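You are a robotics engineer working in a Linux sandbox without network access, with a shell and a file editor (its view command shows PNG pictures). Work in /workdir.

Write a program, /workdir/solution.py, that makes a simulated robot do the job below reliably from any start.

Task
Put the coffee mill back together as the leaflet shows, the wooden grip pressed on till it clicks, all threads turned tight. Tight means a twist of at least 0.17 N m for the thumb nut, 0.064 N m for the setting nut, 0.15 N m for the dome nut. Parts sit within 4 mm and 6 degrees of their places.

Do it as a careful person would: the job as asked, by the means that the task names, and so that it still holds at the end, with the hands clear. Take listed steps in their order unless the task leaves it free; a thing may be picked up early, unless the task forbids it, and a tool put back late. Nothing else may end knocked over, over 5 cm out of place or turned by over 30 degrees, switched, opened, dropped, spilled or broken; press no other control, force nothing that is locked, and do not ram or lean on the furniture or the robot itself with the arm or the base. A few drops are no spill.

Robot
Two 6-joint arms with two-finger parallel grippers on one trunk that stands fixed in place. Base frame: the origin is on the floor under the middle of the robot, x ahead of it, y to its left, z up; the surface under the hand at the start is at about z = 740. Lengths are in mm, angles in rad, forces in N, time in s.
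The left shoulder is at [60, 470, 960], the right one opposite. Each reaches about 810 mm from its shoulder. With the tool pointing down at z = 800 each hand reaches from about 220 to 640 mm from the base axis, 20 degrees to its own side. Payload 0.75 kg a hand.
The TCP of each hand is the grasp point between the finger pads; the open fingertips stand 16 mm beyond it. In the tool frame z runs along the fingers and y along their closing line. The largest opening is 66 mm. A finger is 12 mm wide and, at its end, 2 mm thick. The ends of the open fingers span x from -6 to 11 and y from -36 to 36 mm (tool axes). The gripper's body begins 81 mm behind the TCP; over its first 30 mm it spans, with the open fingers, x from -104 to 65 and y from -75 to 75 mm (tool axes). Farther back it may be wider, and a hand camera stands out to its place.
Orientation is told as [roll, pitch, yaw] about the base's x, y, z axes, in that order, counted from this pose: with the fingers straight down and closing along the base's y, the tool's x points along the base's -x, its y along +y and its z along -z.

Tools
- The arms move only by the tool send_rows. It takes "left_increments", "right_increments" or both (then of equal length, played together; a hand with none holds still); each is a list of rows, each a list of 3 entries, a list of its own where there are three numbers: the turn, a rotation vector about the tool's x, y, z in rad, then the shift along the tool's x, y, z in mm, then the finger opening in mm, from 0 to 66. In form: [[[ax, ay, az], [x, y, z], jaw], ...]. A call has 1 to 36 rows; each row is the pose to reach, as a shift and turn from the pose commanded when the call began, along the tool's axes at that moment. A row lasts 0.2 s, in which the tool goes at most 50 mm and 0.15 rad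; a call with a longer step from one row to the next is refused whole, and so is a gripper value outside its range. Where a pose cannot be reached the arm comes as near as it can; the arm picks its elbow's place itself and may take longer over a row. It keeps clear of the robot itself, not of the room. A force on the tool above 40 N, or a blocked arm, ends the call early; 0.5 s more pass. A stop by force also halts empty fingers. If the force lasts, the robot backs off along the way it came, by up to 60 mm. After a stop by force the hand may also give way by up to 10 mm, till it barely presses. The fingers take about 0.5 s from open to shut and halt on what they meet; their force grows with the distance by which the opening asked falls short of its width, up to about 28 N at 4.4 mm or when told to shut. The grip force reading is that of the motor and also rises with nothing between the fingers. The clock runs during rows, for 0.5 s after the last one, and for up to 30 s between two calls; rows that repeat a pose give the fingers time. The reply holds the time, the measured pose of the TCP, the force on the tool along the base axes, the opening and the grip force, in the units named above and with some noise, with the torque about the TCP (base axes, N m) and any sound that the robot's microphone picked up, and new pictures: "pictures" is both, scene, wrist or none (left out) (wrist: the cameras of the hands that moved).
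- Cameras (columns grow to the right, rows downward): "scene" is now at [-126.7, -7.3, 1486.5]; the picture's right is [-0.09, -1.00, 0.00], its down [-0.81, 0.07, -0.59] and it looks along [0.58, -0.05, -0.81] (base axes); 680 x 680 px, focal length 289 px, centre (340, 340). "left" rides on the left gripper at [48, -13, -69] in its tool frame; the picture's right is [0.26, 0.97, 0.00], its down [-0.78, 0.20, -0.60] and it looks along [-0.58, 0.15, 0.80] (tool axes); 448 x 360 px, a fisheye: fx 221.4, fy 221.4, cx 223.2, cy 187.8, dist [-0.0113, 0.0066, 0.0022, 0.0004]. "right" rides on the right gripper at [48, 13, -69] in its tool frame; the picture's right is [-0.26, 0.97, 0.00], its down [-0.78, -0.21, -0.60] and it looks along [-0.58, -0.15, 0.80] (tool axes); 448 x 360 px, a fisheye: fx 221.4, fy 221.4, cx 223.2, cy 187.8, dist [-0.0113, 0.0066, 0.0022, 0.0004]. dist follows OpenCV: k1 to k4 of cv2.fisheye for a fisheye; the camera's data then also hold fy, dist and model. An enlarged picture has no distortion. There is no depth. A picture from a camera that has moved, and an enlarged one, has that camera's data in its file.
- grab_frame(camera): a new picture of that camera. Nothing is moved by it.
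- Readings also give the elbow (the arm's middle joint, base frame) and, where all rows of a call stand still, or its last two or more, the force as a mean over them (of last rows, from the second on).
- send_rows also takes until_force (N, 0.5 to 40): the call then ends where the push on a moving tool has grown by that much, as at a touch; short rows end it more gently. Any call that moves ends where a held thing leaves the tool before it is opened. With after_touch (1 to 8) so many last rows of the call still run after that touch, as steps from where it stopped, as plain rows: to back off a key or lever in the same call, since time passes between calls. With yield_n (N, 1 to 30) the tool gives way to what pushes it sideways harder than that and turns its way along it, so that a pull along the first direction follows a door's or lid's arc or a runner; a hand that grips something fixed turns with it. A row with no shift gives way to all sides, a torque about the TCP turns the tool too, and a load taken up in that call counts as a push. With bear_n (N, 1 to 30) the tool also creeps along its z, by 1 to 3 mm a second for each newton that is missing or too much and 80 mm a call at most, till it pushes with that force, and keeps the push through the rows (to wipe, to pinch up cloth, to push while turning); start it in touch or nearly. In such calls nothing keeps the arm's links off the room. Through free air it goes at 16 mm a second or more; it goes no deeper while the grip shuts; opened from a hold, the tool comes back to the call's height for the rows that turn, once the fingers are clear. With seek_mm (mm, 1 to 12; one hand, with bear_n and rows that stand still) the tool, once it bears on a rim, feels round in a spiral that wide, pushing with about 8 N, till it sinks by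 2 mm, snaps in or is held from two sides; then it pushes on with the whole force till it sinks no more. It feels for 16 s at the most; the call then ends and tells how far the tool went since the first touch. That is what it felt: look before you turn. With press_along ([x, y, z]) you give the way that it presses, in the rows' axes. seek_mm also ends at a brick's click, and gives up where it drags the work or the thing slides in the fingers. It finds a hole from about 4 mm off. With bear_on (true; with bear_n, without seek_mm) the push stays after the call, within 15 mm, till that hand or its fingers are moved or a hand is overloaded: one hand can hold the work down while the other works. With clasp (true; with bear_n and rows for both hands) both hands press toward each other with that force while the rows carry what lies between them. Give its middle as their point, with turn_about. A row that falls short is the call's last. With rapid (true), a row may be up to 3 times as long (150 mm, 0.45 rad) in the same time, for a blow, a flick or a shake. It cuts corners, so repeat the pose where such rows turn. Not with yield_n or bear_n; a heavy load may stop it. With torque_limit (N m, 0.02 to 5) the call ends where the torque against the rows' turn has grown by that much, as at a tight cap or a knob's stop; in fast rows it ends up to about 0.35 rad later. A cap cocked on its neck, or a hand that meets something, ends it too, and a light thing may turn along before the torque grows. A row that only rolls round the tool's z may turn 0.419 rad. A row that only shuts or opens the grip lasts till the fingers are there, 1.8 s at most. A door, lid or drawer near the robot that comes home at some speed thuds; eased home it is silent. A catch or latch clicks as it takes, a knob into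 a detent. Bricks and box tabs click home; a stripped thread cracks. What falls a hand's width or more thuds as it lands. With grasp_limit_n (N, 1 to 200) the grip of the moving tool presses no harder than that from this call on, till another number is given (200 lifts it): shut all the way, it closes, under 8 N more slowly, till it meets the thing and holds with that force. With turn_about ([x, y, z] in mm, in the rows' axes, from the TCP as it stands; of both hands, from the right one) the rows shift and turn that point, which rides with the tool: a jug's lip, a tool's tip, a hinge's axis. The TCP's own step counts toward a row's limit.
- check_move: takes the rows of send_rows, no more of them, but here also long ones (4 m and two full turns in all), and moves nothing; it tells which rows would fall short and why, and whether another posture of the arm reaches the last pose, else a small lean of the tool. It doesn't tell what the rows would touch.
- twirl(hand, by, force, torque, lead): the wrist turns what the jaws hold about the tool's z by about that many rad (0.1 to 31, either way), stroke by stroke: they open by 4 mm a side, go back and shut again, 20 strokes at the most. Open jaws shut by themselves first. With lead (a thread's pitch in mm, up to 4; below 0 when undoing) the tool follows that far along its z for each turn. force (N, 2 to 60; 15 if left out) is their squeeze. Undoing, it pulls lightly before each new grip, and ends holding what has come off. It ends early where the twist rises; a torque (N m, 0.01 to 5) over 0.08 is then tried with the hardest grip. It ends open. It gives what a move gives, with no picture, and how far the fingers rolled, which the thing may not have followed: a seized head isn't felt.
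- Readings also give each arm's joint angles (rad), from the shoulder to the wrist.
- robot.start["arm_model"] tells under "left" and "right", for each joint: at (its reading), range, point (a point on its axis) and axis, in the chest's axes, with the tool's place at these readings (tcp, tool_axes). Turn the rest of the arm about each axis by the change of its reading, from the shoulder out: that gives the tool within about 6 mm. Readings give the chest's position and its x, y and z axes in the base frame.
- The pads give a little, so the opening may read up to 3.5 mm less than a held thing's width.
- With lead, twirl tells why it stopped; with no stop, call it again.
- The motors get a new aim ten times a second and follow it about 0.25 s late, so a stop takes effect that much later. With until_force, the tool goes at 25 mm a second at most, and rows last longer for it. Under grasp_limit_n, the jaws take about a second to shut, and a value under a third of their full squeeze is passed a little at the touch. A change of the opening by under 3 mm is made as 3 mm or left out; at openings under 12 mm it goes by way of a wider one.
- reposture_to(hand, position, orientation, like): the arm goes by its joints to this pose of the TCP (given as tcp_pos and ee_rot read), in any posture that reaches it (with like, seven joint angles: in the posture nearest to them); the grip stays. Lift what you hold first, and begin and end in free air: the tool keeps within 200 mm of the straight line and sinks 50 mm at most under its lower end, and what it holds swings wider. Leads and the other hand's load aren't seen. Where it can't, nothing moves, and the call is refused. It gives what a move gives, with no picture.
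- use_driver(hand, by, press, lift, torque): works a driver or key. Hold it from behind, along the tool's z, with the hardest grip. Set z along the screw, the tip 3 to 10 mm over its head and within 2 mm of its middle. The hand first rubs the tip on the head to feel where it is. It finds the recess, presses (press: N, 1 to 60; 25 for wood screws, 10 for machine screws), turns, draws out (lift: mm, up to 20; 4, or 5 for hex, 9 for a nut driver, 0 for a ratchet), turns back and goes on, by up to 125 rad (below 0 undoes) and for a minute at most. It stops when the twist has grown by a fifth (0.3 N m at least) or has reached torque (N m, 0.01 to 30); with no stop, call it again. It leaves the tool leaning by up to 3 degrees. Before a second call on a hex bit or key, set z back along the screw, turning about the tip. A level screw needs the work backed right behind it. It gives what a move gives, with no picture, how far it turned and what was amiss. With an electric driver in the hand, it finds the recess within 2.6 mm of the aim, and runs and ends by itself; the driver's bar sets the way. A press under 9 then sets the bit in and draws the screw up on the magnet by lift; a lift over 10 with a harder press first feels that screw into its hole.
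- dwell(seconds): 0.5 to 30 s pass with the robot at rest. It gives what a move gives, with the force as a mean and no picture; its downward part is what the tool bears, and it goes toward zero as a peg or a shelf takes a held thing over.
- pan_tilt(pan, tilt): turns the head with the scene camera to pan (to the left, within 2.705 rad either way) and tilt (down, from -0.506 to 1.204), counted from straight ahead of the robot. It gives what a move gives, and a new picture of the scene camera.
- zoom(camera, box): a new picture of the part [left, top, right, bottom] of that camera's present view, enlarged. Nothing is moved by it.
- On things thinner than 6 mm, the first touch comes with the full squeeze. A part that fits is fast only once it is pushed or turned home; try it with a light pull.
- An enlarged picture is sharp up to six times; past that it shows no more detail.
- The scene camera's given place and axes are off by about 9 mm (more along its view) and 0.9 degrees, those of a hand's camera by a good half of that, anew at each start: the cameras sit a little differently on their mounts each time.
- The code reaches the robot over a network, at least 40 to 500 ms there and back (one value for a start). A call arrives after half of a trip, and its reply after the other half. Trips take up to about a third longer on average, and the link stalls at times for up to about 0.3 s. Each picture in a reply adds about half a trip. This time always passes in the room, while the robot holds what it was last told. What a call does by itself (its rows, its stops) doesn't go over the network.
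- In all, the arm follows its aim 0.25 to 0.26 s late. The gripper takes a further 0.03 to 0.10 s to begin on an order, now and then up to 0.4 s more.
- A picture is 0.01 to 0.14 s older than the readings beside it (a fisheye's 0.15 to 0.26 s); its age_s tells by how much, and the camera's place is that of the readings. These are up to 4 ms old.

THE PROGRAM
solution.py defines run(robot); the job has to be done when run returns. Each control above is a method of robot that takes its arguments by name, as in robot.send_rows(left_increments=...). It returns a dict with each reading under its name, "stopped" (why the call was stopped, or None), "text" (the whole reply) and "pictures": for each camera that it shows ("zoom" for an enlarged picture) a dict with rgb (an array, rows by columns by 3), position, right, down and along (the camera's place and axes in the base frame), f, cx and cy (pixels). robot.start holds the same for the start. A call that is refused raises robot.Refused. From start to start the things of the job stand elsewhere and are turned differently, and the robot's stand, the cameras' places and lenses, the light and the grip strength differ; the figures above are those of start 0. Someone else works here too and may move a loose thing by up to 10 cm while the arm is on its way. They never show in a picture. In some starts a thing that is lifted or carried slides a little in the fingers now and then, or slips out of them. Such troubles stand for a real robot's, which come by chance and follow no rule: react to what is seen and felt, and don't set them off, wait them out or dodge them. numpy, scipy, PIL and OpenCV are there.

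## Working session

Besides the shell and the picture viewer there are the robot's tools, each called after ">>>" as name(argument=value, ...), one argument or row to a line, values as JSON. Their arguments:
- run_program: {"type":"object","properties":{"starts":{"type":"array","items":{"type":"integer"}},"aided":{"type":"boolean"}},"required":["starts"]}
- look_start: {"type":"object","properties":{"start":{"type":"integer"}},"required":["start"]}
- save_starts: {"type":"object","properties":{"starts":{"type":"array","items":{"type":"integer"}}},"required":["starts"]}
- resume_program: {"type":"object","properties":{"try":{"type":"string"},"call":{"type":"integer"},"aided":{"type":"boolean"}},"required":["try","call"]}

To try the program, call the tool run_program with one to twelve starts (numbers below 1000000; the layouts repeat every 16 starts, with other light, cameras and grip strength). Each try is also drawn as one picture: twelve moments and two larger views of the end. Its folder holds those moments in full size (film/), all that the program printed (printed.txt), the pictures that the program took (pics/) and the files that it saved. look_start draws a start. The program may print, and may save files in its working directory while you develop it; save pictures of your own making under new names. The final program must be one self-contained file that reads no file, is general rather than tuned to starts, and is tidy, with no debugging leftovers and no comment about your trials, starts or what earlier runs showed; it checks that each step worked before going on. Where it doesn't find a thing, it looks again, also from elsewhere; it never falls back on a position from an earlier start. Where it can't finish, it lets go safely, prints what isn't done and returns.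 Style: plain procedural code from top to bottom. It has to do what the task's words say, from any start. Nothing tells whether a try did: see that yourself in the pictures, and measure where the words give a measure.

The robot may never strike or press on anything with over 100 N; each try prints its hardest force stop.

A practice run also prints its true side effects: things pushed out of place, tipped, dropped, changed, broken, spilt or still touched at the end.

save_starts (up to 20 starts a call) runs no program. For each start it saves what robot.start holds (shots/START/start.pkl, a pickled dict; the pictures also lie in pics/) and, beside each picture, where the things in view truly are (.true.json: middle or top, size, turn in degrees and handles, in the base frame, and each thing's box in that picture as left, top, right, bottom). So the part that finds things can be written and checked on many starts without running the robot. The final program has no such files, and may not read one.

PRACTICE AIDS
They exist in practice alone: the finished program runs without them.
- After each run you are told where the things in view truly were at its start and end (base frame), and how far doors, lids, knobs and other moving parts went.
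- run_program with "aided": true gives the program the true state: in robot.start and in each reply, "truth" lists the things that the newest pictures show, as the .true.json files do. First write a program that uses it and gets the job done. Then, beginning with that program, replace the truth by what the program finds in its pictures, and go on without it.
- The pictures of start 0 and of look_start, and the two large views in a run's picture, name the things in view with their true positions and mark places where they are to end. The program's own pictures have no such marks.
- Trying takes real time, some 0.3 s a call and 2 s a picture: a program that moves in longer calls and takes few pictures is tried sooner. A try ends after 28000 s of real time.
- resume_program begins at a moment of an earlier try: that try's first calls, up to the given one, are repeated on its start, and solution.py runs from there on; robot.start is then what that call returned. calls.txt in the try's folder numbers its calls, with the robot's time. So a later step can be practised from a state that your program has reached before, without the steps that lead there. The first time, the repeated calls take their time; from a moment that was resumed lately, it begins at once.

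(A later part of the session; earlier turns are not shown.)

>>> run_program(
  starts=[4,7,21,9,10,5,8,11,12,13,15,18],
  aided=true,
)

```text
start 4: the program ran to its end; ended at 719 s after 380 calls; force stops 0; side effects: none; picture: runs/072_start4/film.png
truly, at the start (base frame, mm): mill case middle [645.0, -56.0, 812.0], turned -79.0 degrees; grounds tray middle [451.0, 58.0, 757.0], turned -60.0 degrees; top board middle [705.0, 136.0, 754.0], turned -94.0 degrees; burr ring middle [482.0, -67.0, 752.0], turned -74.0 degrees; burr spindle middle [568.0, -271.0, 797.0], turned -84.0 degrees; red hopper middle [657.0, -211.0, 756.0], turned -65.0 degrees; iron bridge middle [448.0, -215.0, 753.0], turned -123.0 degrees; white spacer middle [502.0, 156.0, 746.0], turned -85.0 degrees; mill crank middle [402.0, -185.0, 761.0], turned -123.0 degrees; brass collar middle [465.0, -308.0, 744.0], turned -78.0 degrees; thumb nut middle [545.0, 232.0, 746.0], turned -67.0 degrees; thumb nut middle [446.0, 259.0, 746.0], turned -91.0 degrees; setting nut middle [595.0, 153.0, 745.0], turned -96.0 degrees; dome nut middle [627.0, -378.0, 749.0], turned -73.0 degrees; wooden grip middle [695.0, -347.0, 759.0], turned -81.0 degrees; bridge rest middle [425.0, -201.0, 745.0], turned -123.0 degrees
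truly, at the end (base frame, mm): mill case middle [263.0, 5.0, 812.0], turned 0.0 degrees; grounds tray middle [263.0, -7.0, 767.0], turned 0.0 degrees; top board middle [262.0, 5.0, 829.0], turned -180.0 degrees; burr ring middle [262.0, 5.0, 825.0], turned 153.0 degrees; burr spindle middle [568.0, -271.0, 797.0], turned -84.0 degrees; red hopper middle [657.0, -211.0, 756.0], turned -65.0 degrees; iron bridge middle [448.0, -215.0, 753.0], turned -123.0 degrees; white spacer middle [502.0, 156.0, 746.0], turned -85.0 degrees; mill crank middle [402.0, -185.0, 761.0], turned -123.0 degrees; brass collar middle [465.0, -308.0, 744.0], turned -78.0 degrees; thumb nut middle [545.0, 232.0, 746.0], turned -67.0 degrees; thumb nut middle [446.0, 259.0, 746.0], turned -91.0 degrees; setting nut middle [595.0, 153.0, 745.0], turned -96.0 degrees; dome nut middle [627.0, -378.0, 749.0], turned -73.0 degrees; wooden grip middle [695.0, -347.0, 759.0], turned -81.0 degrees; blue xylophone bar middle [445.0, 440.0, 745.0], turned -92.0 degrees
Setback: the mill is not where it was.
Setback: the mill is not where it was.
board far 5 up 28 -> [  3.   2. 147.] tilt 2 y 1 found z888 ok mis2
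ring far 15 up 30 -> [-5.  3. 97.] tilt 26 y 14 found z839 ok mis0
calls 380 cpu 77 MB 286

start 7: the program ran to its end; ended at 1488 s after 641 calls; force stops 3, the hardest at 48 N; side effects: none; picture: runs/072_start7/film.png
truly, at the start (base frame, mm): mill case middle [647.0, -65.0, 812.0], turned -94.0 degrees; grounds tray middle [426.0, -20.0, 757.0], turned -82.0 degrees; top board middle [679.0, 136.0, 754.0], turned -60.0 degrees; burr ring middle [541.0, -180.0, 752.0], turned -93.0 degrees; burr spindle middle [586.0, -254.0, 797.0], turned -100.0 degrees; red hopper middle [672.0, -222.0, 756.0], turned -74.0 degrees; iron bridge middle [459.0, -195.0, 753.0], turned -81.0 degrees; white spacer middle [536.0, 55.0, 746.0], turned -104.0 degrees; mill crank middle [406.0, -202.0, 761.0], turned -81.0 degrees; brass collar middle [546.0, -251.0, 744.0], turned -87.0 degrees; thumb nut middle [565.0, 256.0, 746.0], turned -85.0 degrees; thumb nut middle [328.0, 146.0, 746.0], turned -54.0 degrees; setting nut middle [557.0, 146.0, 745.0], turned -108.0 degrees; dome nut middle [551.0, -338.0, 749.0], turned -80.0 degrees; wooden grip middle [704.0, -336.0, 759.0], turned -85.0 degrees; bridge rest middle [433.0, -199.0, 745.0], turned -81.0 degrees
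truly, at the end (base frame, mm): mill case middle [251.0, 39.0, 812.0], turned 11.0 degrees; grounds tray middle [252.0, 26.0, 767.0], turned 11.0 degrees; top board middle [250.0, 40.0, 829.0], turned 11.0 degrees; burr ring middle [249.0, 41.0, 825.0], turned -82.0 degrees; burr spindle middle [586.0, -254.0, 797.0], turned -100.0 degrees; red hopper middle [672.0, -222.0, 756.0], turned -74.0 degrees; iron bridge middle [459.0, -195.0, 753.0], turned -81.0 degrees; white spacer middle [536.0, 55.0, 746.0], turned -104.0 degrees; mill crank middle [406.0, -202.0, 761.0], turned -81.0 degrees; brass collar middle [546.0, -251.0, 744.0], turned -87.0 degrees; thumb nut middle [565.0, 256.0, 746.0], turned -85.0 degrees; thumb nut middle [326.0, 148.0, 746.0], turned -50.0 degrees; setting nut middle [557.0, 146.0, 745.0], turned -108.0 degrees; dome nut middle [551.0, -338.0, 749.0], turned -80.0 degrees; wooden grip middle [704.0, -336.0, 759.0], turned -85.0 degrees; bridge rest middle [433.0, -199.0, 745.0], turned -81.0 degrees
Setback: the mill is not where it was.
Setback: the mill is not where it was.
board far 3 up 22 -> [ -0.   3. 134.] tilt 17 y -2 found z876 ok mis6
ring far 0 up 27 -> [-0. -1. 97.] tilt 25 y -16 found z838 ok mis0
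calls 641 cpu 165 MB 300

start 21: the program ran to its end; ended at 623 s after 363 calls; force stops 0; side effects: none; picture: runs/072_start21/film.png
truly, at the start (base frame, mm): mill case middle [639.0, -63.0, 812.0], turned -84.0 degrees; grounds tray middle [435.0, 67.0, 757.0], turned -114.0 degrees; top board middle [674.0, 114.0, 754.0], turned -96.0 degrees; burr ring middle [577.0, -184.0, 752.0], turned -90.0 degrees; burr spindle middle [479.0, -234.0, 797.0], turned -106.0 degrees; red hopper middle [667.0, -211.0, 756.0], turned -86.0 degrees; iron bridge middle [491.0, -119.0, 753.0], turned -108.0 degrees; white spacer middle [574.0, 79.0, 746.0], turned -97.0 degrees; mill crank middle [439.0, -102.0, 761.0], turned -108.0 degrees; brass collar middle [472.0, -351.0, 744.0], turned -109.0 degrees; thumb nut middle [517.0, 202.0, 746.0], turned -91.0 degrees; thumb nut middle [566.0, 140.0, 746.0], turned -68.0 degrees; setting nut middle [586.0, 274.0, 745.0], turned -104.0 degrees; dome nut middle [548.0, -251.0, 749.0], turned -102.0 degrees; wooden grip middle [589.0, -340.0, 759.0], turned -101.0 degrees; bridge rest middle [465.0, -111.0, 745.0], turned -108.0 degrees
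truly, at the end (base frame, mm): mill case middle [262.0, 10.0, 812.0], turned 1.0 degrees; grounds tray middle [262.0, -3.0, 767.0], turned 1.0 degrees; top board middle [262.0, 11.0, 829.0], turned -179.0 degrees; burr ring middle [260.0, 11.0, 825.0], turned -76.0 degrees; burr spindle middle [479.0, -234.0, 797.0], turned -106.0 degrees; red hopper middle [667.0, -211.0, 756.0], turned -86.0 degrees; iron bridge middle [491.0, -119.0, 753.0], turned -108.0 degrees; white spacer middle [574.0, 79.0, 746.0], turned -97.0 degrees; mill crank middle [439.0, -102.0, 761.0], turned -108.0 degrees; brass collar middle [472.0, -351.0, 744.0], turned -109.0 degrees; thumb nut middle [517.0, 202.0, 746.0], turned -91.0 degrees; thumb nut middle [566.0, 140.0, 746.0], turned -68.0 degrees; dome nut middle [548.0, -251.0, 749.0], turned -102.0 degrees; wooden grip middle [589.0, -340.0, 759.0], turned -101.0 degrees; bridge rest middle [465.0, -111.0, 745.0], turned -108.0 degrees; board rest middle [674.0, 114.0, 745.0], turned -96.0 degrees
Setback: the mill is not where it was.
Setback: the mill is not where it was.
board far 3 up 31 -> [  3.   6. 149.] tilt 0 y 1 found z889 ok mis2
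ring far 2 up 30 -> [ 0.  9. 96.] tilt 24 y 1 found z838 ok mis1
calls 363 cpu 76 MB 286

start 9: the program ran to its end; ended at 719 s after 413 calls; force stops 0; side effects: none; picture: runs/072_start9/film.png
truly, at the start (base frame, mm): mill case middle [648.0, -47.0, 812.0], turned -96.0 degrees; grounds tray middle [482.0, 36.0, 757.0], turned -108.0 degrees; top board middle [643.0, 123.0, 754.0], turned -80.0 degrees; burr ring middle [573.0, -170.0, 752.0], turned -111.0 degrees; burr spindle middle [566.0, -247.0, 797.0], turned -126.0 degrees; red hopper middle [679.0, -197.0, 756.0], turned -91.0 degrees; iron bridge middle [411.0, -118.0, 753.0], turned -78.0 degrees; white spacer middle [441.0, 122.0, 746.0], turned -88.0 degrees; mill crank middle [358.0, -128.0, 761.0], turned -78.0 degrees; brass collar middle [517.0, -272.0, 744.0], turned -97.0 degrees; thumb nut middle [371.0, 39.0, 746.0], turned -59.0 degrees; thumb nut middle [438.0, 173.0, 746.0], turned -93.0 degrees; setting nut middle [540.0, 234.0, 745.0], turned -55.0 degrees; dome nut middle [446.0, -229.0, 749.0], turned -98.0 degrees; wooden grip middle [543.0, -333.0, 759.0], turned -68.0 degrees; red wound bobbin middle [390.0, -810.0, 746.0], turned -90.0 degrees
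truly, at the end (base frame, mm): mill case middle [261.0, 14.0, 812.0], turned 5.0 degrees; grounds tray middle [262.0, 1.0, 767.0], turned 6.0 degrees; top board middle [261.0, 13.0, 829.0], turned -175.0 degrees; burr ring middle [261.0, 13.0, 825.0], turned -134.0 degrees; burr spindle middle [566.0, -247.0, 797.0], turned -126.0 degrees; red hopper middle [679.0, -197.0, 756.0], turned -91.0 degrees; iron bridge middle [411.0, -118.0, 753.0], turned -78.0 degrees; white spacer middle [441.0, 122.0, 746.0], turned -88.0 degrees; mill crank middle [358.0, -128.0, 761.0], turned -78.0 degrees; brass collar middle [517.0, -272.0, 744.0], turned -97.0 degrees; thumb nut middle [345.0, 194.0, 746.0], turned -105.0 degrees; thumb nut middle [438.0, 173.0, 746.0], turned -93.0 degrees; setting nut middle [540.0, 234.0, 745.0], turned -55.0 degrees; dome nut middle [446.0, -229.0, 749.0], turned -98.0 degrees; wooden grip middle [543.0, -333.0, 759.0], turned -68.0 degrees; bridge rest middle [385.0, -123.0, 745.0], turned -78.0 degrees
board far 30 up 44 -> [ 12.  10. 120.] tilt 43 y -8 found z860 ok mis0
ring far 30 up 48 -> [ 26. -15. 105.] tilt 0 y -20 found z846 ok mis0
calls 413 cpu 83 MB 286

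start 10: the program ran to its end; ended at 829 s after 410 calls; force stops 0; side effects: none; picture: runs/072_start10/film.png
truly, at the start (base frame, mm): mill case middle [625.0, -56.0, 812.0], turned -96.0 degrees; grounds tray middle [400.0, -29.0, 757.0], turned -77.0 degrees; top board middle [680.0, 160.0, 754.0], turned -70.0 degrees; burr ring middle [573.0, -211.0, 752.0], turned -76.0 degrees; burr spindle middle [502.0, -219.0, 797.0], turned -106.0 degrees; red hopper middle [669.0, -239.0, 756.0], turned -92.0 degrees; iron bridge middle [422.0, -189.0, 753.0], turned -115.0 degrees; white spacer middle [483.0, 168.0, 746.0], turned -109.0 degrees; mill crank middle [374.0, -165.0, 761.0], turned -115.0 degrees; brass collar middle [482.0, -323.0, 744.0], turned -109.0 degrees; thumb nut middle [477.0, 92.0, 746.0], turned -67.0 degrees; thumb nut middle [466.0, 263.0, 746.0], turned -88.0 degrees; setting nut middle [533.0, 255.0, 745.0], turned -84.0 degrees; dome nut middle [605.0, -363.0, 749.0], turned -63.0 degrees; wooden grip middle [658.0, -339.0, 759.0], turned -89.0 degrees; bridge rest middle [398.0, -177.0, 745.0], turned -115.0 degrees
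truly, at the end (base frame, mm): mill case middle [263.0, 12.0, 812.0], turned 9.0 degrees; grounds tray middle [264.0, -1.0, 767.0], turned 10.0 degrees; top board middle [263.0, 12.0, 829.0], turned 9.0 degrees; burr ring middle [263.0, 13.0, 825.0], turned -95.0 degrees; burr spindle middle [502.0, -219.0, 797.0], turned -106.0 degrees; red hopper middle [669.0, -239.0, 756.0], turned -92.0 degrees; iron bridge middle [422.0, -189.0, 753.0], turned -115.0 degrees; white spacer middle [483.0, 168.0, 746.0], turned -109.0 degrees; mill crank middle [374.0, -165.0, 761.0], turned -115.0 degrees; brass collar middle [482.0, -323.0, 744.0], turned -109.0 degrees; thumb nut middle [477.0, 92.0, 746.0], turned -67.0 degrees; thumb nut middle [466.0, 263.0, 746.0], turned -88.0 degrees; setting nut middle [533.0, 255.0, 745.0], turned -84.0 degrees; wooden grip middle [658.0, -339.0, 759.0], turned -89.0 degrees; bridge rest middle [398.0, -177.0, 745.0], turned -115.0 degrees; blue xylophone bar middle [445.0, 440.0, 745.0], turned -92.0 degrees
Setback: the mill is not where it was.
board far 30 up 40 -> [ 15.   6. 124.] tilt 36 y -0 found z865 ok mis1
ring far 8 up 33 -> [-22. -13. 104.] tilt 0 y 16 found z847 ok mis0
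calls 410 cpu 88 MB 304

start 5: the program ran to its end; ended at 803 s after 463 calls; force stops 0; side effects: none; picture: runs/072_start5/film.png
truly, at the start (base frame, mm): mill case middle [639.0, -63.0, 812.0], turned -84.0 degrees; grounds tray middle [435.0, 67.0, 757.0], turned -114.0 degrees; top board middle [674.0, 113.0, 754.0], turned -96.0 degrees; burr ring middle [577.0, -184.0, 752.0], turned -90.0 degrees; burr spindle middle [479.0, -235.0, 797.0], turned -106.0 degrees; red hopper middle [667.0, -211.0, 756.0], turned -86.0 degrees; iron bridge middle [491.0, -119.0, 753.0], turned -108.0 degrees; white spacer middle [574.0, 78.0, 746.0], turned -97.0 degrees; mill crank middle [439.0, -102.0, 761.0], turned -108.0 degrees; brass collar middle [472.0, -351.0, 744.0], turned -109.0 degrees; thumb nut middle [517.0, 202.0, 746.0], turned -91.0 degrees; thumb nut middle [566.0, 139.0, 746.0], turned -68.0 degrees; setting nut middle [586.0, 274.0, 745.0], turned -104.0 degrees; dome nut middle [548.0, -251.0, 749.0], turned -102.0 degrees; wooden grip middle [589.0, -340.0, 759.0], turned -101.0 degrees; bridge rest middle [465.0, -111.0, 745.0], turned -108.0 degrees
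truly, at the end (base frame, mm): mill case middle [262.0, 18.0, 812.0], turned 2.0 degrees; grounds tray middle [262.0, 5.0, 767.0], turned 2.0 degrees; top board middle [262.0, 19.0, 829.0], turned 2.0 degrees; burr ring middle [262.0, 19.0, 825.0], turned -91.0 degrees; burr spindle middle [479.0, -235.0, 797.0], turned -106.0 degrees; red hopper middle [667.0, -211.0, 756.0], turned -86.0 degrees; iron bridge middle [488.0, -119.0, 753.0], turned -113.0 degrees; white spacer middle [574.0, 78.0, 746.0], turned -97.0 degrees; mill crank middle [425.0, -112.0, 759.0], turned -49.0 degrees; brass collar middle [472.0, -351.0, 744.0], turned -109.0 degrees; thumb nut middle [517.0, 202.0, 746.0], turned -91.0 degrees; thumb nut middle [566.0, 139.0, 746.0], turned -68.0 degrees; setting nut middle [586.0, 274.0, 745.0], turned -104.0 degrees; dome nut middle [548.0, -251.0, 749.0], turned -102.0 degrees; wooden grip middle [589.0, -340.0, 759.0], turned -101.0 degrees; bridge rest middle [465.0, -111.0, 745.0], turned -108.0 degrees
board far 45 up 49 -> [45. -1. 89.] tilt 0 y -0 found z829 ok mis1
ring far 45 up 35 -> [ 36. -23. 104.] tilt 0 y 0 found z847 ok mis0
calls 463 cpu 106 MB 290

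start 8: the program ran to its end; ended at 757 s after 378 calls; force stops 0; side effects: none; picture: runs/072_start8/film.png
truly, at the start (base frame, mm): mill case middle [578.0, -54.0, 812.0], turned -97.0 degrees; grounds tray middle [472.0, 68.0, 757.0], turned -96.0 degrees; top board middle [646.0, 149.0, 754.0], turned -73.0 degrees; burr ring middle [573.0, -178.0, 752.0], turned -86.0 degrees; burr spindle middle [595.0, -263.0, 797.0], turned -79.0 degrees; red hopper middle [675.0, -202.0, 756.0], turned -89.0 degrees; iron bridge middle [497.0, -220.0, 753.0], turned -112.0 degrees; white spacer middle [472.0, 163.0, 746.0], turned -63.0 degrees; mill crank middle [448.0, -199.0, 761.0], turned -112.0 degrees; brass collar middle [589.0, -382.0, 744.0], turned -82.0 degrees; thumb nut middle [394.0, 150.0, 746.0], turned -121.0 degrees; thumb nut middle [433.0, 222.0, 746.0], turned -109.0 degrees; setting nut middle [610.0, 268.0, 745.0], turned -80.0 degrees; dome nut middle [419.0, -307.0, 749.0], turned -114.0 degrees; wooden grip middle [517.0, -325.0, 759.0], turned -93.0 degrees; bridge rest middle [472.0, -210.0, 745.0], turned -112.0 degrees
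truly, at the end (base frame, mm): mill case middle [266.0, 19.0, 812.0], turned 5.0 degrees; grounds tray middle [267.0, 6.0, 767.0], turned 5.0 degrees; top board middle [266.0, 20.0, 829.0], turned -175.0 degrees; burr ring middle [267.0, 18.0, 825.0], turned -126.0 degrees; burr spindle middle [595.0, -263.0, 797.0], turned -79.0 degrees; red hopper middle [675.0, -202.0, 756.0], turned -89.0 degrees; iron bridge middle [497.0, -220.0, 753.0], turned -112.0 degrees; white spacer middle [472.0, 163.0, 746.0], turned -63.0 degrees; mill crank middle [448.0, -199.0, 761.0], turned -112.0 degrees; brass collar middle [589.0, -382.0, 744.0], turned -82.0 degrees; thumb nut middle [394.0, 149.0, 746.0], turned -121.0 degrees; thumb nut middle [433.0, 222.0, 746.0], turned -109.0 degrees; dome nut middle [419.0, -307.0, 749.0], turned -114.0 degrees; wooden grip middle [517.0, -325.0, 759.0], turned -93.0 degrees; bridge rest middle [472.0, -210.0, 745.0], turned -112.0 degrees; board rest middle [646.0, 149.0, 745.0], turned -73.0 degrees
board far 0 up 22 -> [ 5.  6. 88.] tilt 0 y 1 inplace ok mis0
ring far 30 up 51 -> [ 2.  8. 96.] tilt 25 y 9 found z838 ok mis0
calls 378 cpu 90 MB 286

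start 11: the program ran to its end; ended at 1013 s after 474 calls; force stops 0; side effects: none; picture: runs/072_start11/film.png
truly, at the start (base frame, mm): mill case middle [617.0, -63.0, 812.0], turned -90.0 degrees; grounds tray middle [438.0, 64.0, 757.0], turned -65.0 degrees; top board middle [685.0, 107.0, 754.0], turned -120.0 degrees; burr ring middle [579.0, -222.0, 752.0], turned -75.0 degrees; burr spindle middle [517.0, -133.0, 797.0], turned -85.0 degrees; red hopper middle [682.0, -190.0, 756.0], turned -93.0 degrees; iron bridge middle [453.0, -163.0, 753.0], turned -67.0 degrees; white spacer middle [468.0, 163.0, 746.0], turned -106.0 degrees; mill crank middle [403.0, -184.0, 761.0], turned -67.0 degrees; brass collar middle [339.0, -269.0, 744.0], turned -102.0 degrees; thumb nut middle [509.0, 242.0, 746.0], turned -84.0 degrees; thumb nut middle [410.0, 191.0, 746.0], turned -87.0 degrees; setting nut middle [621.0, 253.0, 745.0], turned -110.0 degrees; dome nut middle [458.0, -271.0, 749.0], turned -57.0 degrees; wooden grip middle [636.0, -303.0, 759.0], turned -116.0 degrees; bridge rest middle [428.0, -174.0, 745.0], turned -67.0 degrees
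truly, at the end (base frame, mm): mill case middle [268.0, 0.0, 812.0], turned 2.0 degrees; grounds tray middle [269.0, -12.0, 767.0], turned 3.0 degrees; top board middle [268.0, 1.0, 829.0], turned -178.0 degrees; burr ring middle [268.0, 2.0, 825.0], turned 163.0 degrees; burr spindle middle [512.0, -134.0, 797.0], turned -76.0 degrees; red hopper middle [682.0, -190.0, 756.0], turned -93.0 degrees; iron bridge middle [453.0, -163.0, 753.0], turned -67.0 degrees; white spacer middle [468.0, 163.0, 746.0], turned -106.0 degrees; mill crank middle [403.0, -184.0, 761.0], turned -67.0 degrees; brass collar middle [363.0, -259.0, 744.0], turned -101.0 degrees; thumb nut middle [509.0, 242.0, 746.0], turned -84.0 degrees; thumb nut middle [410.0, 191.0, 746.0], turned -87.0 degrees; setting nut middle [621.0, 253.0, 745.0], turned -110.0 degrees; dome nut middle [458.0, -271.0, 749.0], turned -57.0 degrees; wooden grip middle [636.0, -303.0, 759.0], turned -116.0 degrees; bridge rest middle [428.0, -174.0, 745.0], turned -67.0 degrees
board far 30 up 39 -> [ 14.   6. 117.] tilt 41 y -13 found z858 ok mis0
ring far 45 up 49 -> [ 39. -37. 116.] tilt 73 y 41 found z858 ok mis0
calls 474 cpu 100 MB 291

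start 12: the program ran to its end; ended at 730 s after 434 calls; force stops 0; side effects: none; picture: runs/072_start12/film.png
truly, at the start (base frame, mm): mill case middle [645.0, -52.0, 812.0], turned -80.0 degrees; grounds tray middle [410.0, 35.0, 757.0], turned -56.0 degrees; top board middle [692.0, 123.0, 754.0], turned -82.0 degrees; burr ring middle [580.0, -210.0, 752.0], turned -63.0 degrees; burr spindle middle [542.0, -276.0, 797.0], turned -98.0 degrees; red hopper middle [678.0, -191.0, 756.0], turned -92.0 degrees; iron bridge middle [490.0, -160.0, 753.0], turned -95.0 degrees; white spacer middle [528.0, 121.0, 746.0], turned -86.0 degrees; mill crank middle [436.0, -154.0, 761.0], turned -95.0 degrees; brass collar middle [516.0, -356.0, 744.0], turned -99.0 degrees; thumb nut middle [561.0, 175.0, 746.0], turned -94.0 degrees; thumb nut middle [380.0, 164.0, 746.0], turned -91.0 degrees; setting nut middle [534.0, 273.0, 745.0], turned -93.0 degrees; dome nut middle [571.0, -349.0, 749.0], turned -95.0 degrees; wooden grip middle [619.0, -285.0, 759.0], turned -108.0 degrees; bridge rest middle [463.0, -157.0, 745.0], turned -95.0 degrees
truly, at the end (base frame, mm): mill case middle [268.0, 23.0, 812.0], turned -3.0 degrees; grounds tray middle [268.0, 10.0, 767.0], turned -3.0 degrees; top board middle [267.0, 24.0, 829.0], turned 177.0 degrees; burr ring middle [266.0, 25.0, 825.0], turned 102.0 degrees; burr spindle middle [542.0, -276.0, 797.0], turned -98.0 degrees; red hopper middle [678.0, -191.0, 756.0], turned -92.0 degrees; iron bridge middle [490.0, -160.0, 753.0], turned -95.0 degrees; white spacer middle [528.0, 121.0, 746.0], turned -86.0 degrees; mill crank middle [436.0, -154.0, 761.0], turned -95.0 degrees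; thumb nut middle [561.0, 175.0, 746.0], turned -94.0 degrees; thumb nut middle [380.0, 164.0, 746.0], turned -91.0 degrees; setting nut middle [534.0, 273.0, 745.0], turned -93.0 degrees; dome nut middle [571.0, -349.0, 749.0], turned -95.0 degrees; wooden grip middle [619.0, -285.0, 759.0], turned -108.0 degrees; blue xylophone bar middle [445.0, 440.0, 745.0], turned -92.0 degrees; bridge rest middle [463.0, -157.0, 745.0], turned -95.0 degrees
board far 45 up 31 -> [44.  4. 91.] tilt 0 y -0 found z830 ok mis0
ring far 8 up 31 -> [-1.  3. 84.] tilt 0 y 30 inplace ok mis0
calls 434 cpu 86 MB 286

start 13: the program ran to its end; ended at 1548 s after 757 calls; force stops 0; side effects: none; picture: runs/072_start13/film.png
truly, at the start (base frame, mm): mill case middle [570.0, -51.0, 812.0], turned -103.0 degrees; grounds tray middle [519.0, 76.0, 757.0], turned -87.0 degrees; top board middle [687.0, 134.0, 754.0], turned -65.0 degrees; burr ring middle [566.0, -176.0, 752.0], turned -87.0 degrees; burr spindle middle [529.0, -248.0, 797.0], turned -77.0 degrees; red hopper middle [667.0, -223.0, 756.0], turned -71.0 degrees; iron bridge middle [420.0, -151.0, 753.0], turned -67.0 degrees; white spacer middle [557.0, 154.0, 746.0], turned -106.0 degrees; mill crank middle [370.0, -172.0, 761.0], turned -67.0 degrees; brass collar middle [543.0, -291.0, 744.0], turned -79.0 degrees; thumb nut middle [561.0, 226.0, 746.0], turned -62.0 degrees; thumb nut middle [379.0, 190.0, 746.0], turned -91.0 degrees; setting nut middle [506.0, 236.0, 745.0], turned -110.0 degrees; dome nut middle [587.0, -330.0, 749.0], turned -102.0 degrees; wooden grip middle [633.0, -323.0, 759.0], turned -83.0 degrees; bridge rest middle [395.0, -162.0, 745.0], turned -67.0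 degrees
truly, at the end (base frame, mm): mill case middle [261.0, 20.0, 812.0], turned 4.0 degrees; grounds tray middle [262.0, 8.0, 767.0], turned 4.0 degrees; top board middle [260.0, 19.0, 829.0], turned 4.0 degrees; burr ring middle [260.0, 18.0, 825.0], turned -110.0 degrees; burr spindle middle [529.0, -248.0, 797.0], turned -77.0 degrees; red hopper middle [667.0, -223.0, 756.0], turned -71.0 degrees; iron bridge middle [420.0, -151.0, 753.0], turned -67.0 degrees; white spacer middle [557.0, 154.0, 746.0], turned -106.0 degrees; mill crank middle [370.0, -172.0, 761.0], turned -67.0 degrees; brass collar middle [543.0, -291.0, 744.0], turned -79.0 degrees; thumb nut middle [561.0, 226.0, 746.0], turned -62.0 degrees; thumb nut middle [379.0, 190.0, 746.0], turned -91.0 degrees; setting nut middle [506.0, 236.0, 745.0], turned -110.0 degrees; dome nut middle [587.0, -330.0, 749.0], turned -102.0 degrees; wooden grip middle [633.0, -323.0, 759.0], turned -83.0 degrees; bridge rest middle [395.0, -162.0, 745.0], turned -67.0 degrees
board far 45 up 31 -> [ 9. 87. 53.] tilt 57 y 0 found z743 ok mis1
ring far 3 up 23 -> [-1.  6. 96.] tilt 24 y 22 found z838 ok mis0
calls 757 cpu 271 MB 300

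start 15: the program ran to its end; ended at 1481 s after 684 calls; force stops 0; side effects: none; picture: runs/072_start15/film.png
truly, at the start (base frame, mm): mill case middle [617.0, -62.0, 812.0], turned -82.0 degrees; grounds tray middle [442.0, 9.0, 757.0], turned -113.0 degrees; top board middle [687.0, 150.0, 754.0], turned -61.0 degrees; burr ring middle [575.0, -175.0, 752.0], turned -90.0 degrees; burr spindle middle [554.0, -241.0, 797.0], turned -116.0 degrees; red hopper middle [670.0, -235.0, 756.0], turned -88.0 degrees; iron bridge middle [453.0, -232.0, 753.0], turned -103.0 degrees; white spacer middle [485.0, 194.0, 746.0], turned -97.0 degrees; mill crank middle [400.0, -219.0, 761.0], turned -103.0 degrees; brass collar middle [347.0, -253.0, 744.0], turned -97.0 degrees; thumb nut middle [364.0, 103.0, 746.0], turned -90.0 degrees; thumb nut middle [399.0, 149.0, 746.0], turned -72.0 degrees; setting nut middle [542.0, 208.0, 745.0], turned -64.0 degrees; dome nut middle [514.0, -297.0, 749.0], turned -80.0 degrees; wooden grip middle [686.0, -319.0, 759.0], turned -93.0 degrees; bridge rest middle [426.0, -226.0, 745.0], turned -103.0 degrees
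truly, at the end (base frame, mm): mill case middle [260.0, -1.0, 812.0], turned 10.0 degrees; grounds tray middle [263.0, -14.0, 767.0], turned 10.0 degrees; top board middle [260.0, 0.0, 829.0], turned -170.0 degrees; burr ring middle [260.0, 1.0, 825.0], turned -160.0 degrees; burr spindle middle [554.0, -241.0, 797.0], turned -116.0 degrees; red hopper middle [670.0, -235.0, 756.0], turned -88.0 degrees; iron bridge middle [453.0, -232.0, 753.0], turned -103.0 degrees; white spacer middle [485.0, 194.0, 746.0], turned -97.0 degrees; mill crank middle [400.0, -219.0, 761.0], turned -103.0 degrees; brass collar middle [438.0, -83.0, 744.0], turned -67.0 degrees; thumb nut middle [320.0, 181.0, 746.0], turned 14.0 degrees; thumb nut middle [399.0, 149.0, 746.0], turned -72.0 degrees; setting nut middle [542.0, 208.0, 745.0], turned -64.0 degrees; dome nut middle [514.0, -297.0, 749.0], turned -80.0 degrees; wooden grip middle [686.0, -319.0, 759.0], turned -93.0 degrees; bridge rest middle [426.0, -226.0, 745.0], turned -103.0 degrees
board far 5 up 23 -> [-14. 101.  45.] tilt 44 y -0 found z758 ok mis4
ring far 8 up 25 -> [ 1.  2. 97.] tilt 24 y 1 found z837 ok mis0
calls 684 cpu 243 MB 307

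start 18: the program ran to its end; ended at 813 s after 478 calls; force stops 3, the hardest at 65 N; side effects: mill board is still touched; picture: runs/072_start18/film.png
truly, at the start (base frame, mm): mill case middle [613.0, -55.0, 812.0], turned -96.0 degrees; grounds tray middle [397.0, 10.0, 757.0], turned -90.0 degrees; top board middle [652.0, 161.0, 754.0], turned -74.0 degrees; burr ring middle [575.0, -182.0, 752.0], turned -120.0 degrees; burr spindle middle [554.0, -264.0, 797.0], turned -82.0 degrees; red hopper middle [676.0, -207.0, 756.0], turned -84.0 degrees; iron bridge middle [498.0, -115.0, 753.0], turned -96.0 degrees; white spacer middle [551.0, 168.0, 746.0], turned -92.0 degrees; mill crank middle [444.0, -109.0, 761.0], turned -96.0 degrees; brass collar middle [466.0, -366.0, 744.0], turned -89.0 degrees; thumb nut middle [426.0, 77.0, 746.0], turned -59.0 degrees; thumb nut middle [331.0, 108.0, 746.0], turned -122.0 degrees; setting nut middle [552.0, 273.0, 745.0], turned -106.0 degrees; dome nut middle [445.0, -201.0, 749.0], turned -108.0 degrees; wooden grip middle [578.0, -353.0, 759.0], turned -110.0 degrees; bridge rest middle [471.0, -112.0, 745.0], turned -96.0 degrees
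truly, at the end (base frame, mm): mill case middle [320.0, 110.0, 812.0], turned -18.0 degrees; grounds tray middle [446.0, 173.0, 757.0], turned -28.0 degrees; top board middle [321.0, 119.0, 875.0], turned 172.0 degrees; burr ring middle [575.0, -182.0, 752.0], turned -120.0 degrees; burr spindle middle [554.0, -264.0, 797.0], turned -82.0 degrees; red hopper middle [676.0, -207.0, 756.0], turned -84.0 degrees; iron bridge middle [498.0, -115.0, 753.0], turned -96.0 degrees; white spacer middle [551.0, 168.0, 746.0], turned -92.0 degrees; mill crank middle [444.0, -109.0, 761.0], turned -96.0 degrees; brass collar middle [466.0, -366.0, 744.0], turned -89.0 degrees; thumb nut middle [426.0, 77.0, 746.0], turned -59.0 degrees; thumb nut middle [325.0, 196.0, 746.0], turned -72.0 degrees; setting nut middle [552.0, 273.0, 745.0], turned -106.0 degrees; dome nut middle [445.0, -201.0, 749.0], turned -108.0 degrees; wooden grip middle [578.0, -353.0, 759.0], turned -110.0 degrees; bridge rest middle [471.0, -112.0, 745.0], turned -96.0 degrees
board far 30 up 39 -> [ 59. 119.   8.] tilt 5 y -9 found z751 FAIL top board mis4
calls 478 cpu 74 MB 322
```

```bash
cd /workdir && sed -n '/DROP board/,/step 3/p' runs/072_start7/log.txt | grep -v '^     [xyzF] ' | cut -c1-210 | head -70
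```

```text
[162 341s] DROP board far 3 up 22 -> [ -0.   3. 134.] tilt 17 dyaw -2
[170 358s] MISHAP the mill is not where it was
[170 358s] mill [0. 0. 0. 0. 0. 0.] 0.2619047619047619
[170 358s]    . case [264.1   0.3 741.2] y92 ERR[ 1.1 -0.7  1.2] dy-0.0 t0.0/0
[170 358s]    . board [264.1   0.3 826.2] y-88 ERR[  0.1  -2.7 -45.1] dy2.0 t0.0/17
[172 366s] MISHAP the mill is not where it was
[172 366s] mill [0. 0. 0. 0. 0. 0.] 0.2830188679245283
[172 366s]    . case [264.1   0.3 741.2] y92 ERR[ 1.1 -0.7  1.2] dy-0.0 t0.0/0
[172 366s]    . board [264.1   0.3 826.2] y-88 ERR[  0.1  -2.7 -45.1] dy2.0 t0.0/17
[178 389s] ONMILL True board [267.6   2.8 872.7] y-88 ERR[4.4 0.5 1.3] dy2.2 t17.4/17 | [268.   4. 876.] t17 0.88/842; [269.   4. 882.] t13 0.52/887; [292. -24. 744.] t47 0.36/187
[178 389s] ======== step 2 top board cpu 54
[178 389s] put_aside board
[181 431s] locate left True 0.91/144 moved [-1.  -0.3 -2.7] board [266.6   2.5 870. ] y-88 ERR[ 3.5  0.1 -1.5] dy2.1 t17.3/17
[189 444s] glide True -1.2 at0 [-0.2  0.3  0.8] end [-0.2  0.3  0.8  1.9]
[190 445s] take left board [270.9  46.3 879.5] az2/t-14 miss [ 0.4  0.3 -0.1 -0.1  0.1  0.1] w 40.0
[192 448s] load 0.77/110 [-1.   0.2  1.6 -1.7 -0.9 -0.6] board [265.6   6.6 896.2] y-88 ERR[ 3.5  0.  -0.2] dy2.1 t15.3/15
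[195 460s] NEWS send_rows ['stopped in row 5 (left hand): the force on the tool passed its limit at 44 N (the readings are from after the stop); the commanded pose is now the measured one']
[196 462s] MISHAP stopped in row 5 (left hand): the force on the tool passed its limit at 44 N (the readings are from after the stop); the commanded pose is now the measured one
[206 482s] glide True 1 at0 [0.  0.  0.5] end [-0.1 -0.2 -2.1 -3.5]
[206 482s] let_go [270.7  46.2 878.9] az2/t-15 w 34.3
[213 499s] EXAMINE False board [266.3   3.6 870. ] y-88 ERR[ 5.2 -0.7  7.5] dy2.8 t17.3/20 | 0:9+-2 28:36+-32 0:15+-12 17:22+-21 18:17+-17
[219 527s] ONMILL True board [265.5   3.7 864.5] y-88 ERR[ 4.3 -0.4  2. ] dy3.4 t19.9/20 | [266.   5. 868.] t20 0.87/828; [292.  -6. 732.] t48 0.48/186; [297.  -8. 745.] t32 0.42/218
[225 570s] ======== step 2 top board cpu 102
[225 570s] put_aside board
[227 583s] locate left True 0.90/144 moved [-0.8 -0.2 -2.7] board [264.6   3.5 861.9] y-88 ERR[ 3.5 -0.6 -0.6] dy3.3 t19.8/20
[235 595s] glide True -1.2 at0 [ 0.2 -0.7  0.4] end [ 0.2 -0.7  0.4  2.1]
[239 601s] take left board [268.3  48.1 866.3] az2/t-15 miss [ 0.4  1.   2.1 -0.1  0.3 -0. ] w 40.0
[241 604s] load 0.78/106 [-1.5 -0.4 -1.6 -0.6 -1.1  0.1] board [264.1   8.  888. ] y-88 ERR[ 4.  -0.3 -0.5] dy3.1 t17.9/18
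[244 616s] NEWS send_rows ['stopped in row 4 (left hand): the force on the tool passed its limit at 45 N (the readings are from after the stop); the commanded pose is now the measured one']
[245 617s] MISHAP stopped in row 4 (left hand): the force on the tool passed its limit at 45 N (the readings are from after the stop); the commanded pose is now the measured one
[254 636s] glide True 1 at0 [-0.7  0.8  0.8] end [-1.   0.8 -2.4  1.9]
[254 636s] let_go [266.6  48.4 864.7] az2/t-16 w 40.0
[261 654s] EXAMINE True board [260.2   2.1 744.2] y-89 ERR[4.5 0.2 3.9] dy1.0 t5.8/0 | 5:49+15 5:42+16 0:28+23 0:29+20 0:26+19
[267 672s] ======== step 2 top board cpu 114
[267 672s] put_aside board
[269 683s] locate left True 0.71/12 moved [-0.4 -0.3 -2.9] board [259.8   1.7 741.3] y-90 ERR[ 4.1 -0.2  0.9] dy0.0 t4.8/0
[275 693s] glide True -1.2 at0 [-1.3  3.1  0.7] end [-1.3  3.1  0.7  1.2]
[277 697s] take left board [263.9 -39.6 759.8] az-0/t-5 miss [-0.7 -0.6 -0.3  0.1  0.   0.1] w 40.0
[279 700s] load 0.87/88 [-1.4  0.7  3.6 -1.2 -4.9 -0.2] board [262.2   1.4 778.1] y-90 ERR[ 5.1  1.4 -1.2] dy0.1 t0.5/0
[284 717s] NEWS send_rows ['stopped in row 3 (left hand): the force on the tool passed its limit at 48 N (the readings are from after the stop); the commanded pose is now the measured one']
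[285 719s] MISHAP stopped in row 3 (left hand): the force on the tool passed its limit at 48 N (the readings are from after the stop); the commanded pose is now the measured one
[296 742s] glide True 1 at0 [ 1.3  0.3 -0.6] end [ 0.6  0.8 -4.5  3.8]
[296 742s] let_go [263.8 -38.6 758.5] az0/t-10 w 40.0
[306 778s] EXAMINE True board [263.4   2.9 745.2] y-90 ERR[4.4 1.9 4.9] dy0.8 t0.0/0 | 5:43+-2 0:6+32 0:6+32 0:31+6 0:29+-3
[312 795s] ======== step 2 top board cpu 122
[312 795s] put_aside board
[314 805s] locate left True 0.79/23 moved [-0.1 -1.  -4.3] board [263.3   1.9 740.9] y-89 ERR[4.3 0.9 0.6] dy1.6 t0.0/0
[323 819s] glide True -1.2 at0 [-0.4  1.7  0.7] end [-0.4  1.7  0.7  0.7]
[327 825s] take left board [266.3 -40.  757.4] az0/t0 miss [-0.6 -0.8  1.   0.5 -0.1  0.4] w 40.0
[329 828s] load 0.84/85 [ 0.4  0.7  1.4 -0.7 -0.3  0.7] board [264.1   0.7 778.3] y-91 ERR[ 5.1  1.7 -1. ] dy0.3 t0.5/0
[340 852s] glide True 1 at0 [-1.5  1.1  0.9] end [-1.1  0.5 -2.1 21.5]
[340 852s] let_go [356.8 237.7 756.8] az-90/t-0 w 40.0
[344 858s] locate left True 0.95/146 moved [ 0.3 -1.3  0.8] board [398.8 238.3 740.8] y180 ERR[5.8 0.3 0.5] dy-0.1 t0.0/0
[346 863s] MISHAP the mill is not where it was
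[346 863s] mill [0. 0. 0. 0. 0. 0.] 0.2603938730853392
[346 863s]    . case [264.1   0.3 741.2] y92 ERR[-141.9  -72.7    1.2] dy50.0 t0.0/0
[356 878s] SEARCH 3 2 0.78 case [409.9  72.6 740. ] y42 ERR[ 3.9 -0.4  0. ] dy0.2 t0.0/0
[359 889s] locate right True 0.97/252 moved [-1.8 -0.7 -2.4] board [397.  237.6 738.5] y180 ERR[ 4.  -0.4 -1.8] dy-0.5 t0.0/0
[362 899s] locate right True 0.89/188 moved [-2.1  2.   3.7] board [394.9 239.6 742.1] y180 ERR[1.9 1.6 1.8] dy-0.1 t0.0/0
[362 899s] EXAMINE True case [410.1  72.4 741.8] y42 ERR[ 4.1 -0.6  1.8] dy0.1 t0.0/0 | 0:191+125 0:117+186 0:187+113 0:102+186
[362 899s] ======== step 2 top board cpu 131
[365 916s] locate left True 0.61/439 moved [ 1.1  0.9 -0.9] case [411.2  73.3 740.9] y42 ERR[5.2 0.3 1. ] dy0.3 t0.0/0
[373 928s] glide True -1.2 at0 [-0.2  0.3 -0.5] end [-0.2  0.3 -0.5  1. ]
[374 929s] take left case [373.3  36.5 827.1] az-48/t-0 miss [0.3 0.1 0.8 0.1 0.2 0.1] w 7.7
[388 956s] glide True 1 at0 [-0.2 -0.2 -0.6] end [-0.5 -0.7 -1.6  3.5]
[388 956s] let_go [265.3 -53.4 825.4] az2/t0 w 7.7
[392 962s] locate left True 0.69/394 moved [-1.9  0.9 -0.8] case [260.   -0.3 739.2] y92 ERR[ 4.   0.7 -0.8] dy0.1 t0.0/0
[394 969s] mill [ 0.6 -1.2 -0.2  0.   0.2  0.2] cas 0.64/449
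[394 969s]    . case [260.5  -1.6 739. ] y92 ERR[ 4.8 -0.6 -0.9] dy0.3 t0.2/0
[395 969s] mill [ 0.4  1.   0.7  0.5 -0.1 -0.1] cas 0.59/735
```

```bash
cd /workdir && sed -n '/DROP board/,/step 3/p' runs/072_start18/log.txt | grep -v '^     [xyzF] ' | cut -c1-210 | head -70
```

```text
[160 319s] DROP board far 30 up 39 -> [ 59. 119.   8.] tilt 5 dyaw -9
[168 335s] mill [ 0.3 -0.3 -0.8  0.2  0.  -0.2] cas 0.82/119 boa 0.20/350
[168 335s]    . case [261.6   1.6 740.6] y94 ERR[1.7 2.4 0.7] dy0.8 t0.2/0
[168 335s]    . board [263.5   2.  825.7] y-86 ERR[ -56.5 -119.    80.4] dy8.7 t0.1/5
[170 343s] mill [-0.7  0.2 -0.7 -0.   0.1 -0.2] cas 0.90/106 boa 0.20/312
[170 343s]    . case [260.6   2.1 740.7] y94 ERR[0.7 3.2 0.8] dy0.8 t0.1/0
[170 343s]    . board [262.9   2.3 825.7] y-86 ERR[ -57.1 -118.7   80.4] dy8.7 t0.1/5
[176 365s] ONMILL False board [286.7  21.9 740. ] y-86 ERR[-33.3 -99.1  -5.3] dy8.9 t0.0/5 | [284.  -0. 751.] t47 0.67/206; [279.  -1. 761.] t40 0.56/178; [288.   1. 740.] t9 0.56/95
[180 402s] SEARCH 3 2 0.70 board [323.4 125.6 740. ] y-92 ERR[ 3.4  4.6 -5.3] dy3.0 t0.0/5
[183 409s] locate left True 0.91/555 moved [-0.2 -0.8  0.7] tray [441.4 175.8 740.8] y60 ERR[-0.9  2.3  0.5] dy0.2 t0.0/0
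[184 409s] locate left False 0.31/129 moved [-0.3 11.9  1.7] thumb [320.7 193.1 743.6] y60 ERR[-4.3 -0.9  4.1] dy12.3 t0.0/0
[188 419s] locate left True 0.76/183 moved [2.2 3.  2.4] tray [443.6 178.8 743.2] y60 ERR[1.3 5.3 2.9] dy-0.3 t0.0/0
[189 419s] locate left False 0.19/101 moved [-7.3 10.5  1.7] thumb [313.7 191.7 743.6] y74 ERR[-11.3  -2.3   4.1] dy-4.0 t0.0/0
[190 419s] EXAMINE True board [320.1 124.  747.1] y-95 ERR[0.1 3.3 1.8] dy0.3 t4.9/5 | 5:192+202 5:202+192 5:166+178 5:178+166 0:55+83
[190 419s] EXAMINE True thumb [325.1 197.9 742.4] y78 ERR[0.1 3.9 2.9] dy-0.1 t0.0/0 | 5:71+86 0:86+70 0:85+70 0:68+85 173:36+22
[190 419s] ======== step 2 top board cpu 67
[192 438s] mill [ 0.6  1.2  2.9 -0.1 -0.4 -0.2] cas 0.73/482
[192 438s]    . case [261.9   3.  744.3] y94 ERR[1.5 4.1 4.3] dy0.7 t0.4/0
[193 438s] mill [ 0.2  0.1  0.3  0.1 -0.   0. ] cas 0.69/947
[193 438s]    . case [262.1   3.1 744.6] y94 ERR[1.6 4.1 4.7] dy0.7 t0.4/0
[195 443s] locate left True 0.95/146 moved [-0.8  0.3  0.3] board [319.2 124.3 747.5] y-95 ERR[-0.8  3.7  2.2] dy0.2 t4.9/5
[204 456s] glide True -1.2 at0 [-1.3  1.   1. ] end [-1.3  1.   1.   1.6]
[208 461s] take left board [280.  125.7 763.6] az-95/t6 miss [-1.3  2.1  1.3 -0.5 -0.8 -0. ] w 39.9
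[211 469s] load 0.86/119 [-0.3  0.5 -1.3  0.3  3.9 -0.2] board [263.3   2.8 918.4] y-86 ERR[1.3 3.6 4.1] dy-0.1 t3.9/4
[230 493s] glide False 4 
[234 499s] load 0.87/92 [ 0.4  0.3 -0.4 -0.4  0.2 -0.1] board [262.1   4.1 919. ] y-86 ERR[1.1 4.1 3.7] dy0.9 t0.4/0
[252 520s] glide False 4 
[256 526s] load 0.94/91 [ 0.   0.1 -0.1 -0.5 -0.   0. ] board [261.7   1.7 917.1] y-86 ERR[0.7 3.7 3.8] dy0.7 t0.5/0
[275 549s] glide False 4 
[279 555s] load 0.90/89 [ 0.1 -0.1  0.  -0.3  0.1 -0.1] board [262.3   3.1 916.1] y-86 ERR[1.3 4.1 3.8] dy-0.0 t0.2/0
[300 580s] glide False 4 
[304 586s] load 0.92/88 [-0.5  0.  -1.1 -1.2  0.1  0.1] board [261.2  -0.  920.4] y-86 ERR[1.2 4.  4.1] dy0.8 t1.2/1
[321 607s] glide False 4 
[325 612s] load 0.89/89 [ 0.  -0.1  0.4 -0.3 -0.2  0. ] board [262.6   5.2 917.3] y-86 ERR[1.6 4.2 3. ] dy0.9 t0.3/0
[343 634s] glide False 4 
[347 640s] load 0.91/90 [ 0.2  0.1 -0.6 -0.4 -0.  -0. ] board [261.2   1.5 917.3] y-86 ERR[1.2 3.5 4. ] dy0.6 t0.3/0
[364 660s] glide False 4 
[368 666s] load 0.90/86 [ 0.1 -0.2  0.4 -0.2 -0.   0. ] board [262.8   4.3 917.4] y-86 ERR[0.8 4.3 3.1] dy0.6 t0.1/0
[384 686s] glide True 4 at0 [ 0.  -0.3 -0.1] end [ 0.1 -0.9 -4.4  6.7]
[400 703s] glide False 56.0 
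[409 715s] glide False 56.0 
[419 727s] glide False 56.0 
[429 740s] glide False 56.0 
[436 749s] glide False 56.0 
[444 759s] glide False 56.0 
[451 768s] glide False 56.0 
[458 778s] glide False 56.0 
[465 787s] glide False 56.0 
[469 794s] load 0.85/87 [  0.8  -0.2  -5.4 -15.1 -14.   -1.1] board [260.4   6.4 923.9] y-85 ERR[1.4 4.1 3.4] dy-2.9 t19.4/20
[469 794s] MISHAP the board has tipped in the fingers
[471 803s] NEWS send_rows ['stopped in row 13 (left hand): the force on the tool passed its limit at 62 N (the readings are from after the stop); the commanded pose is now the measured one']
[472 804s] MISHAP stopped in row 13 (left hand): the force on the tool passed its limit at 62 N (the readings are from after the stop); the commanded pose is now the measured one
[474 807s] NEWS send_rows ['stopped in row 5 (left hand): the force on the tool passed its limit at 61 N (the readings are from after the stop); the commanded pose is now the measured one']
[475 808s] MISHAP stopped in row 5 (left hand): the force on the tool passed its limit at 61 N (the readings are from after the stop); the commanded pose is now the measured one
[477 812s] NEWS send_rows ['stopped in row 3 (left hand): the force on the tool passed its limit at 65 N (the readings are from after the stop); the commanded pose is now the measured one']
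[478 813s] MISHAP stopped in row 3 (left hand): the force on the tool passed its limit at 65 N (the readings are from after the stop); the commanded pose is now the measured one
```

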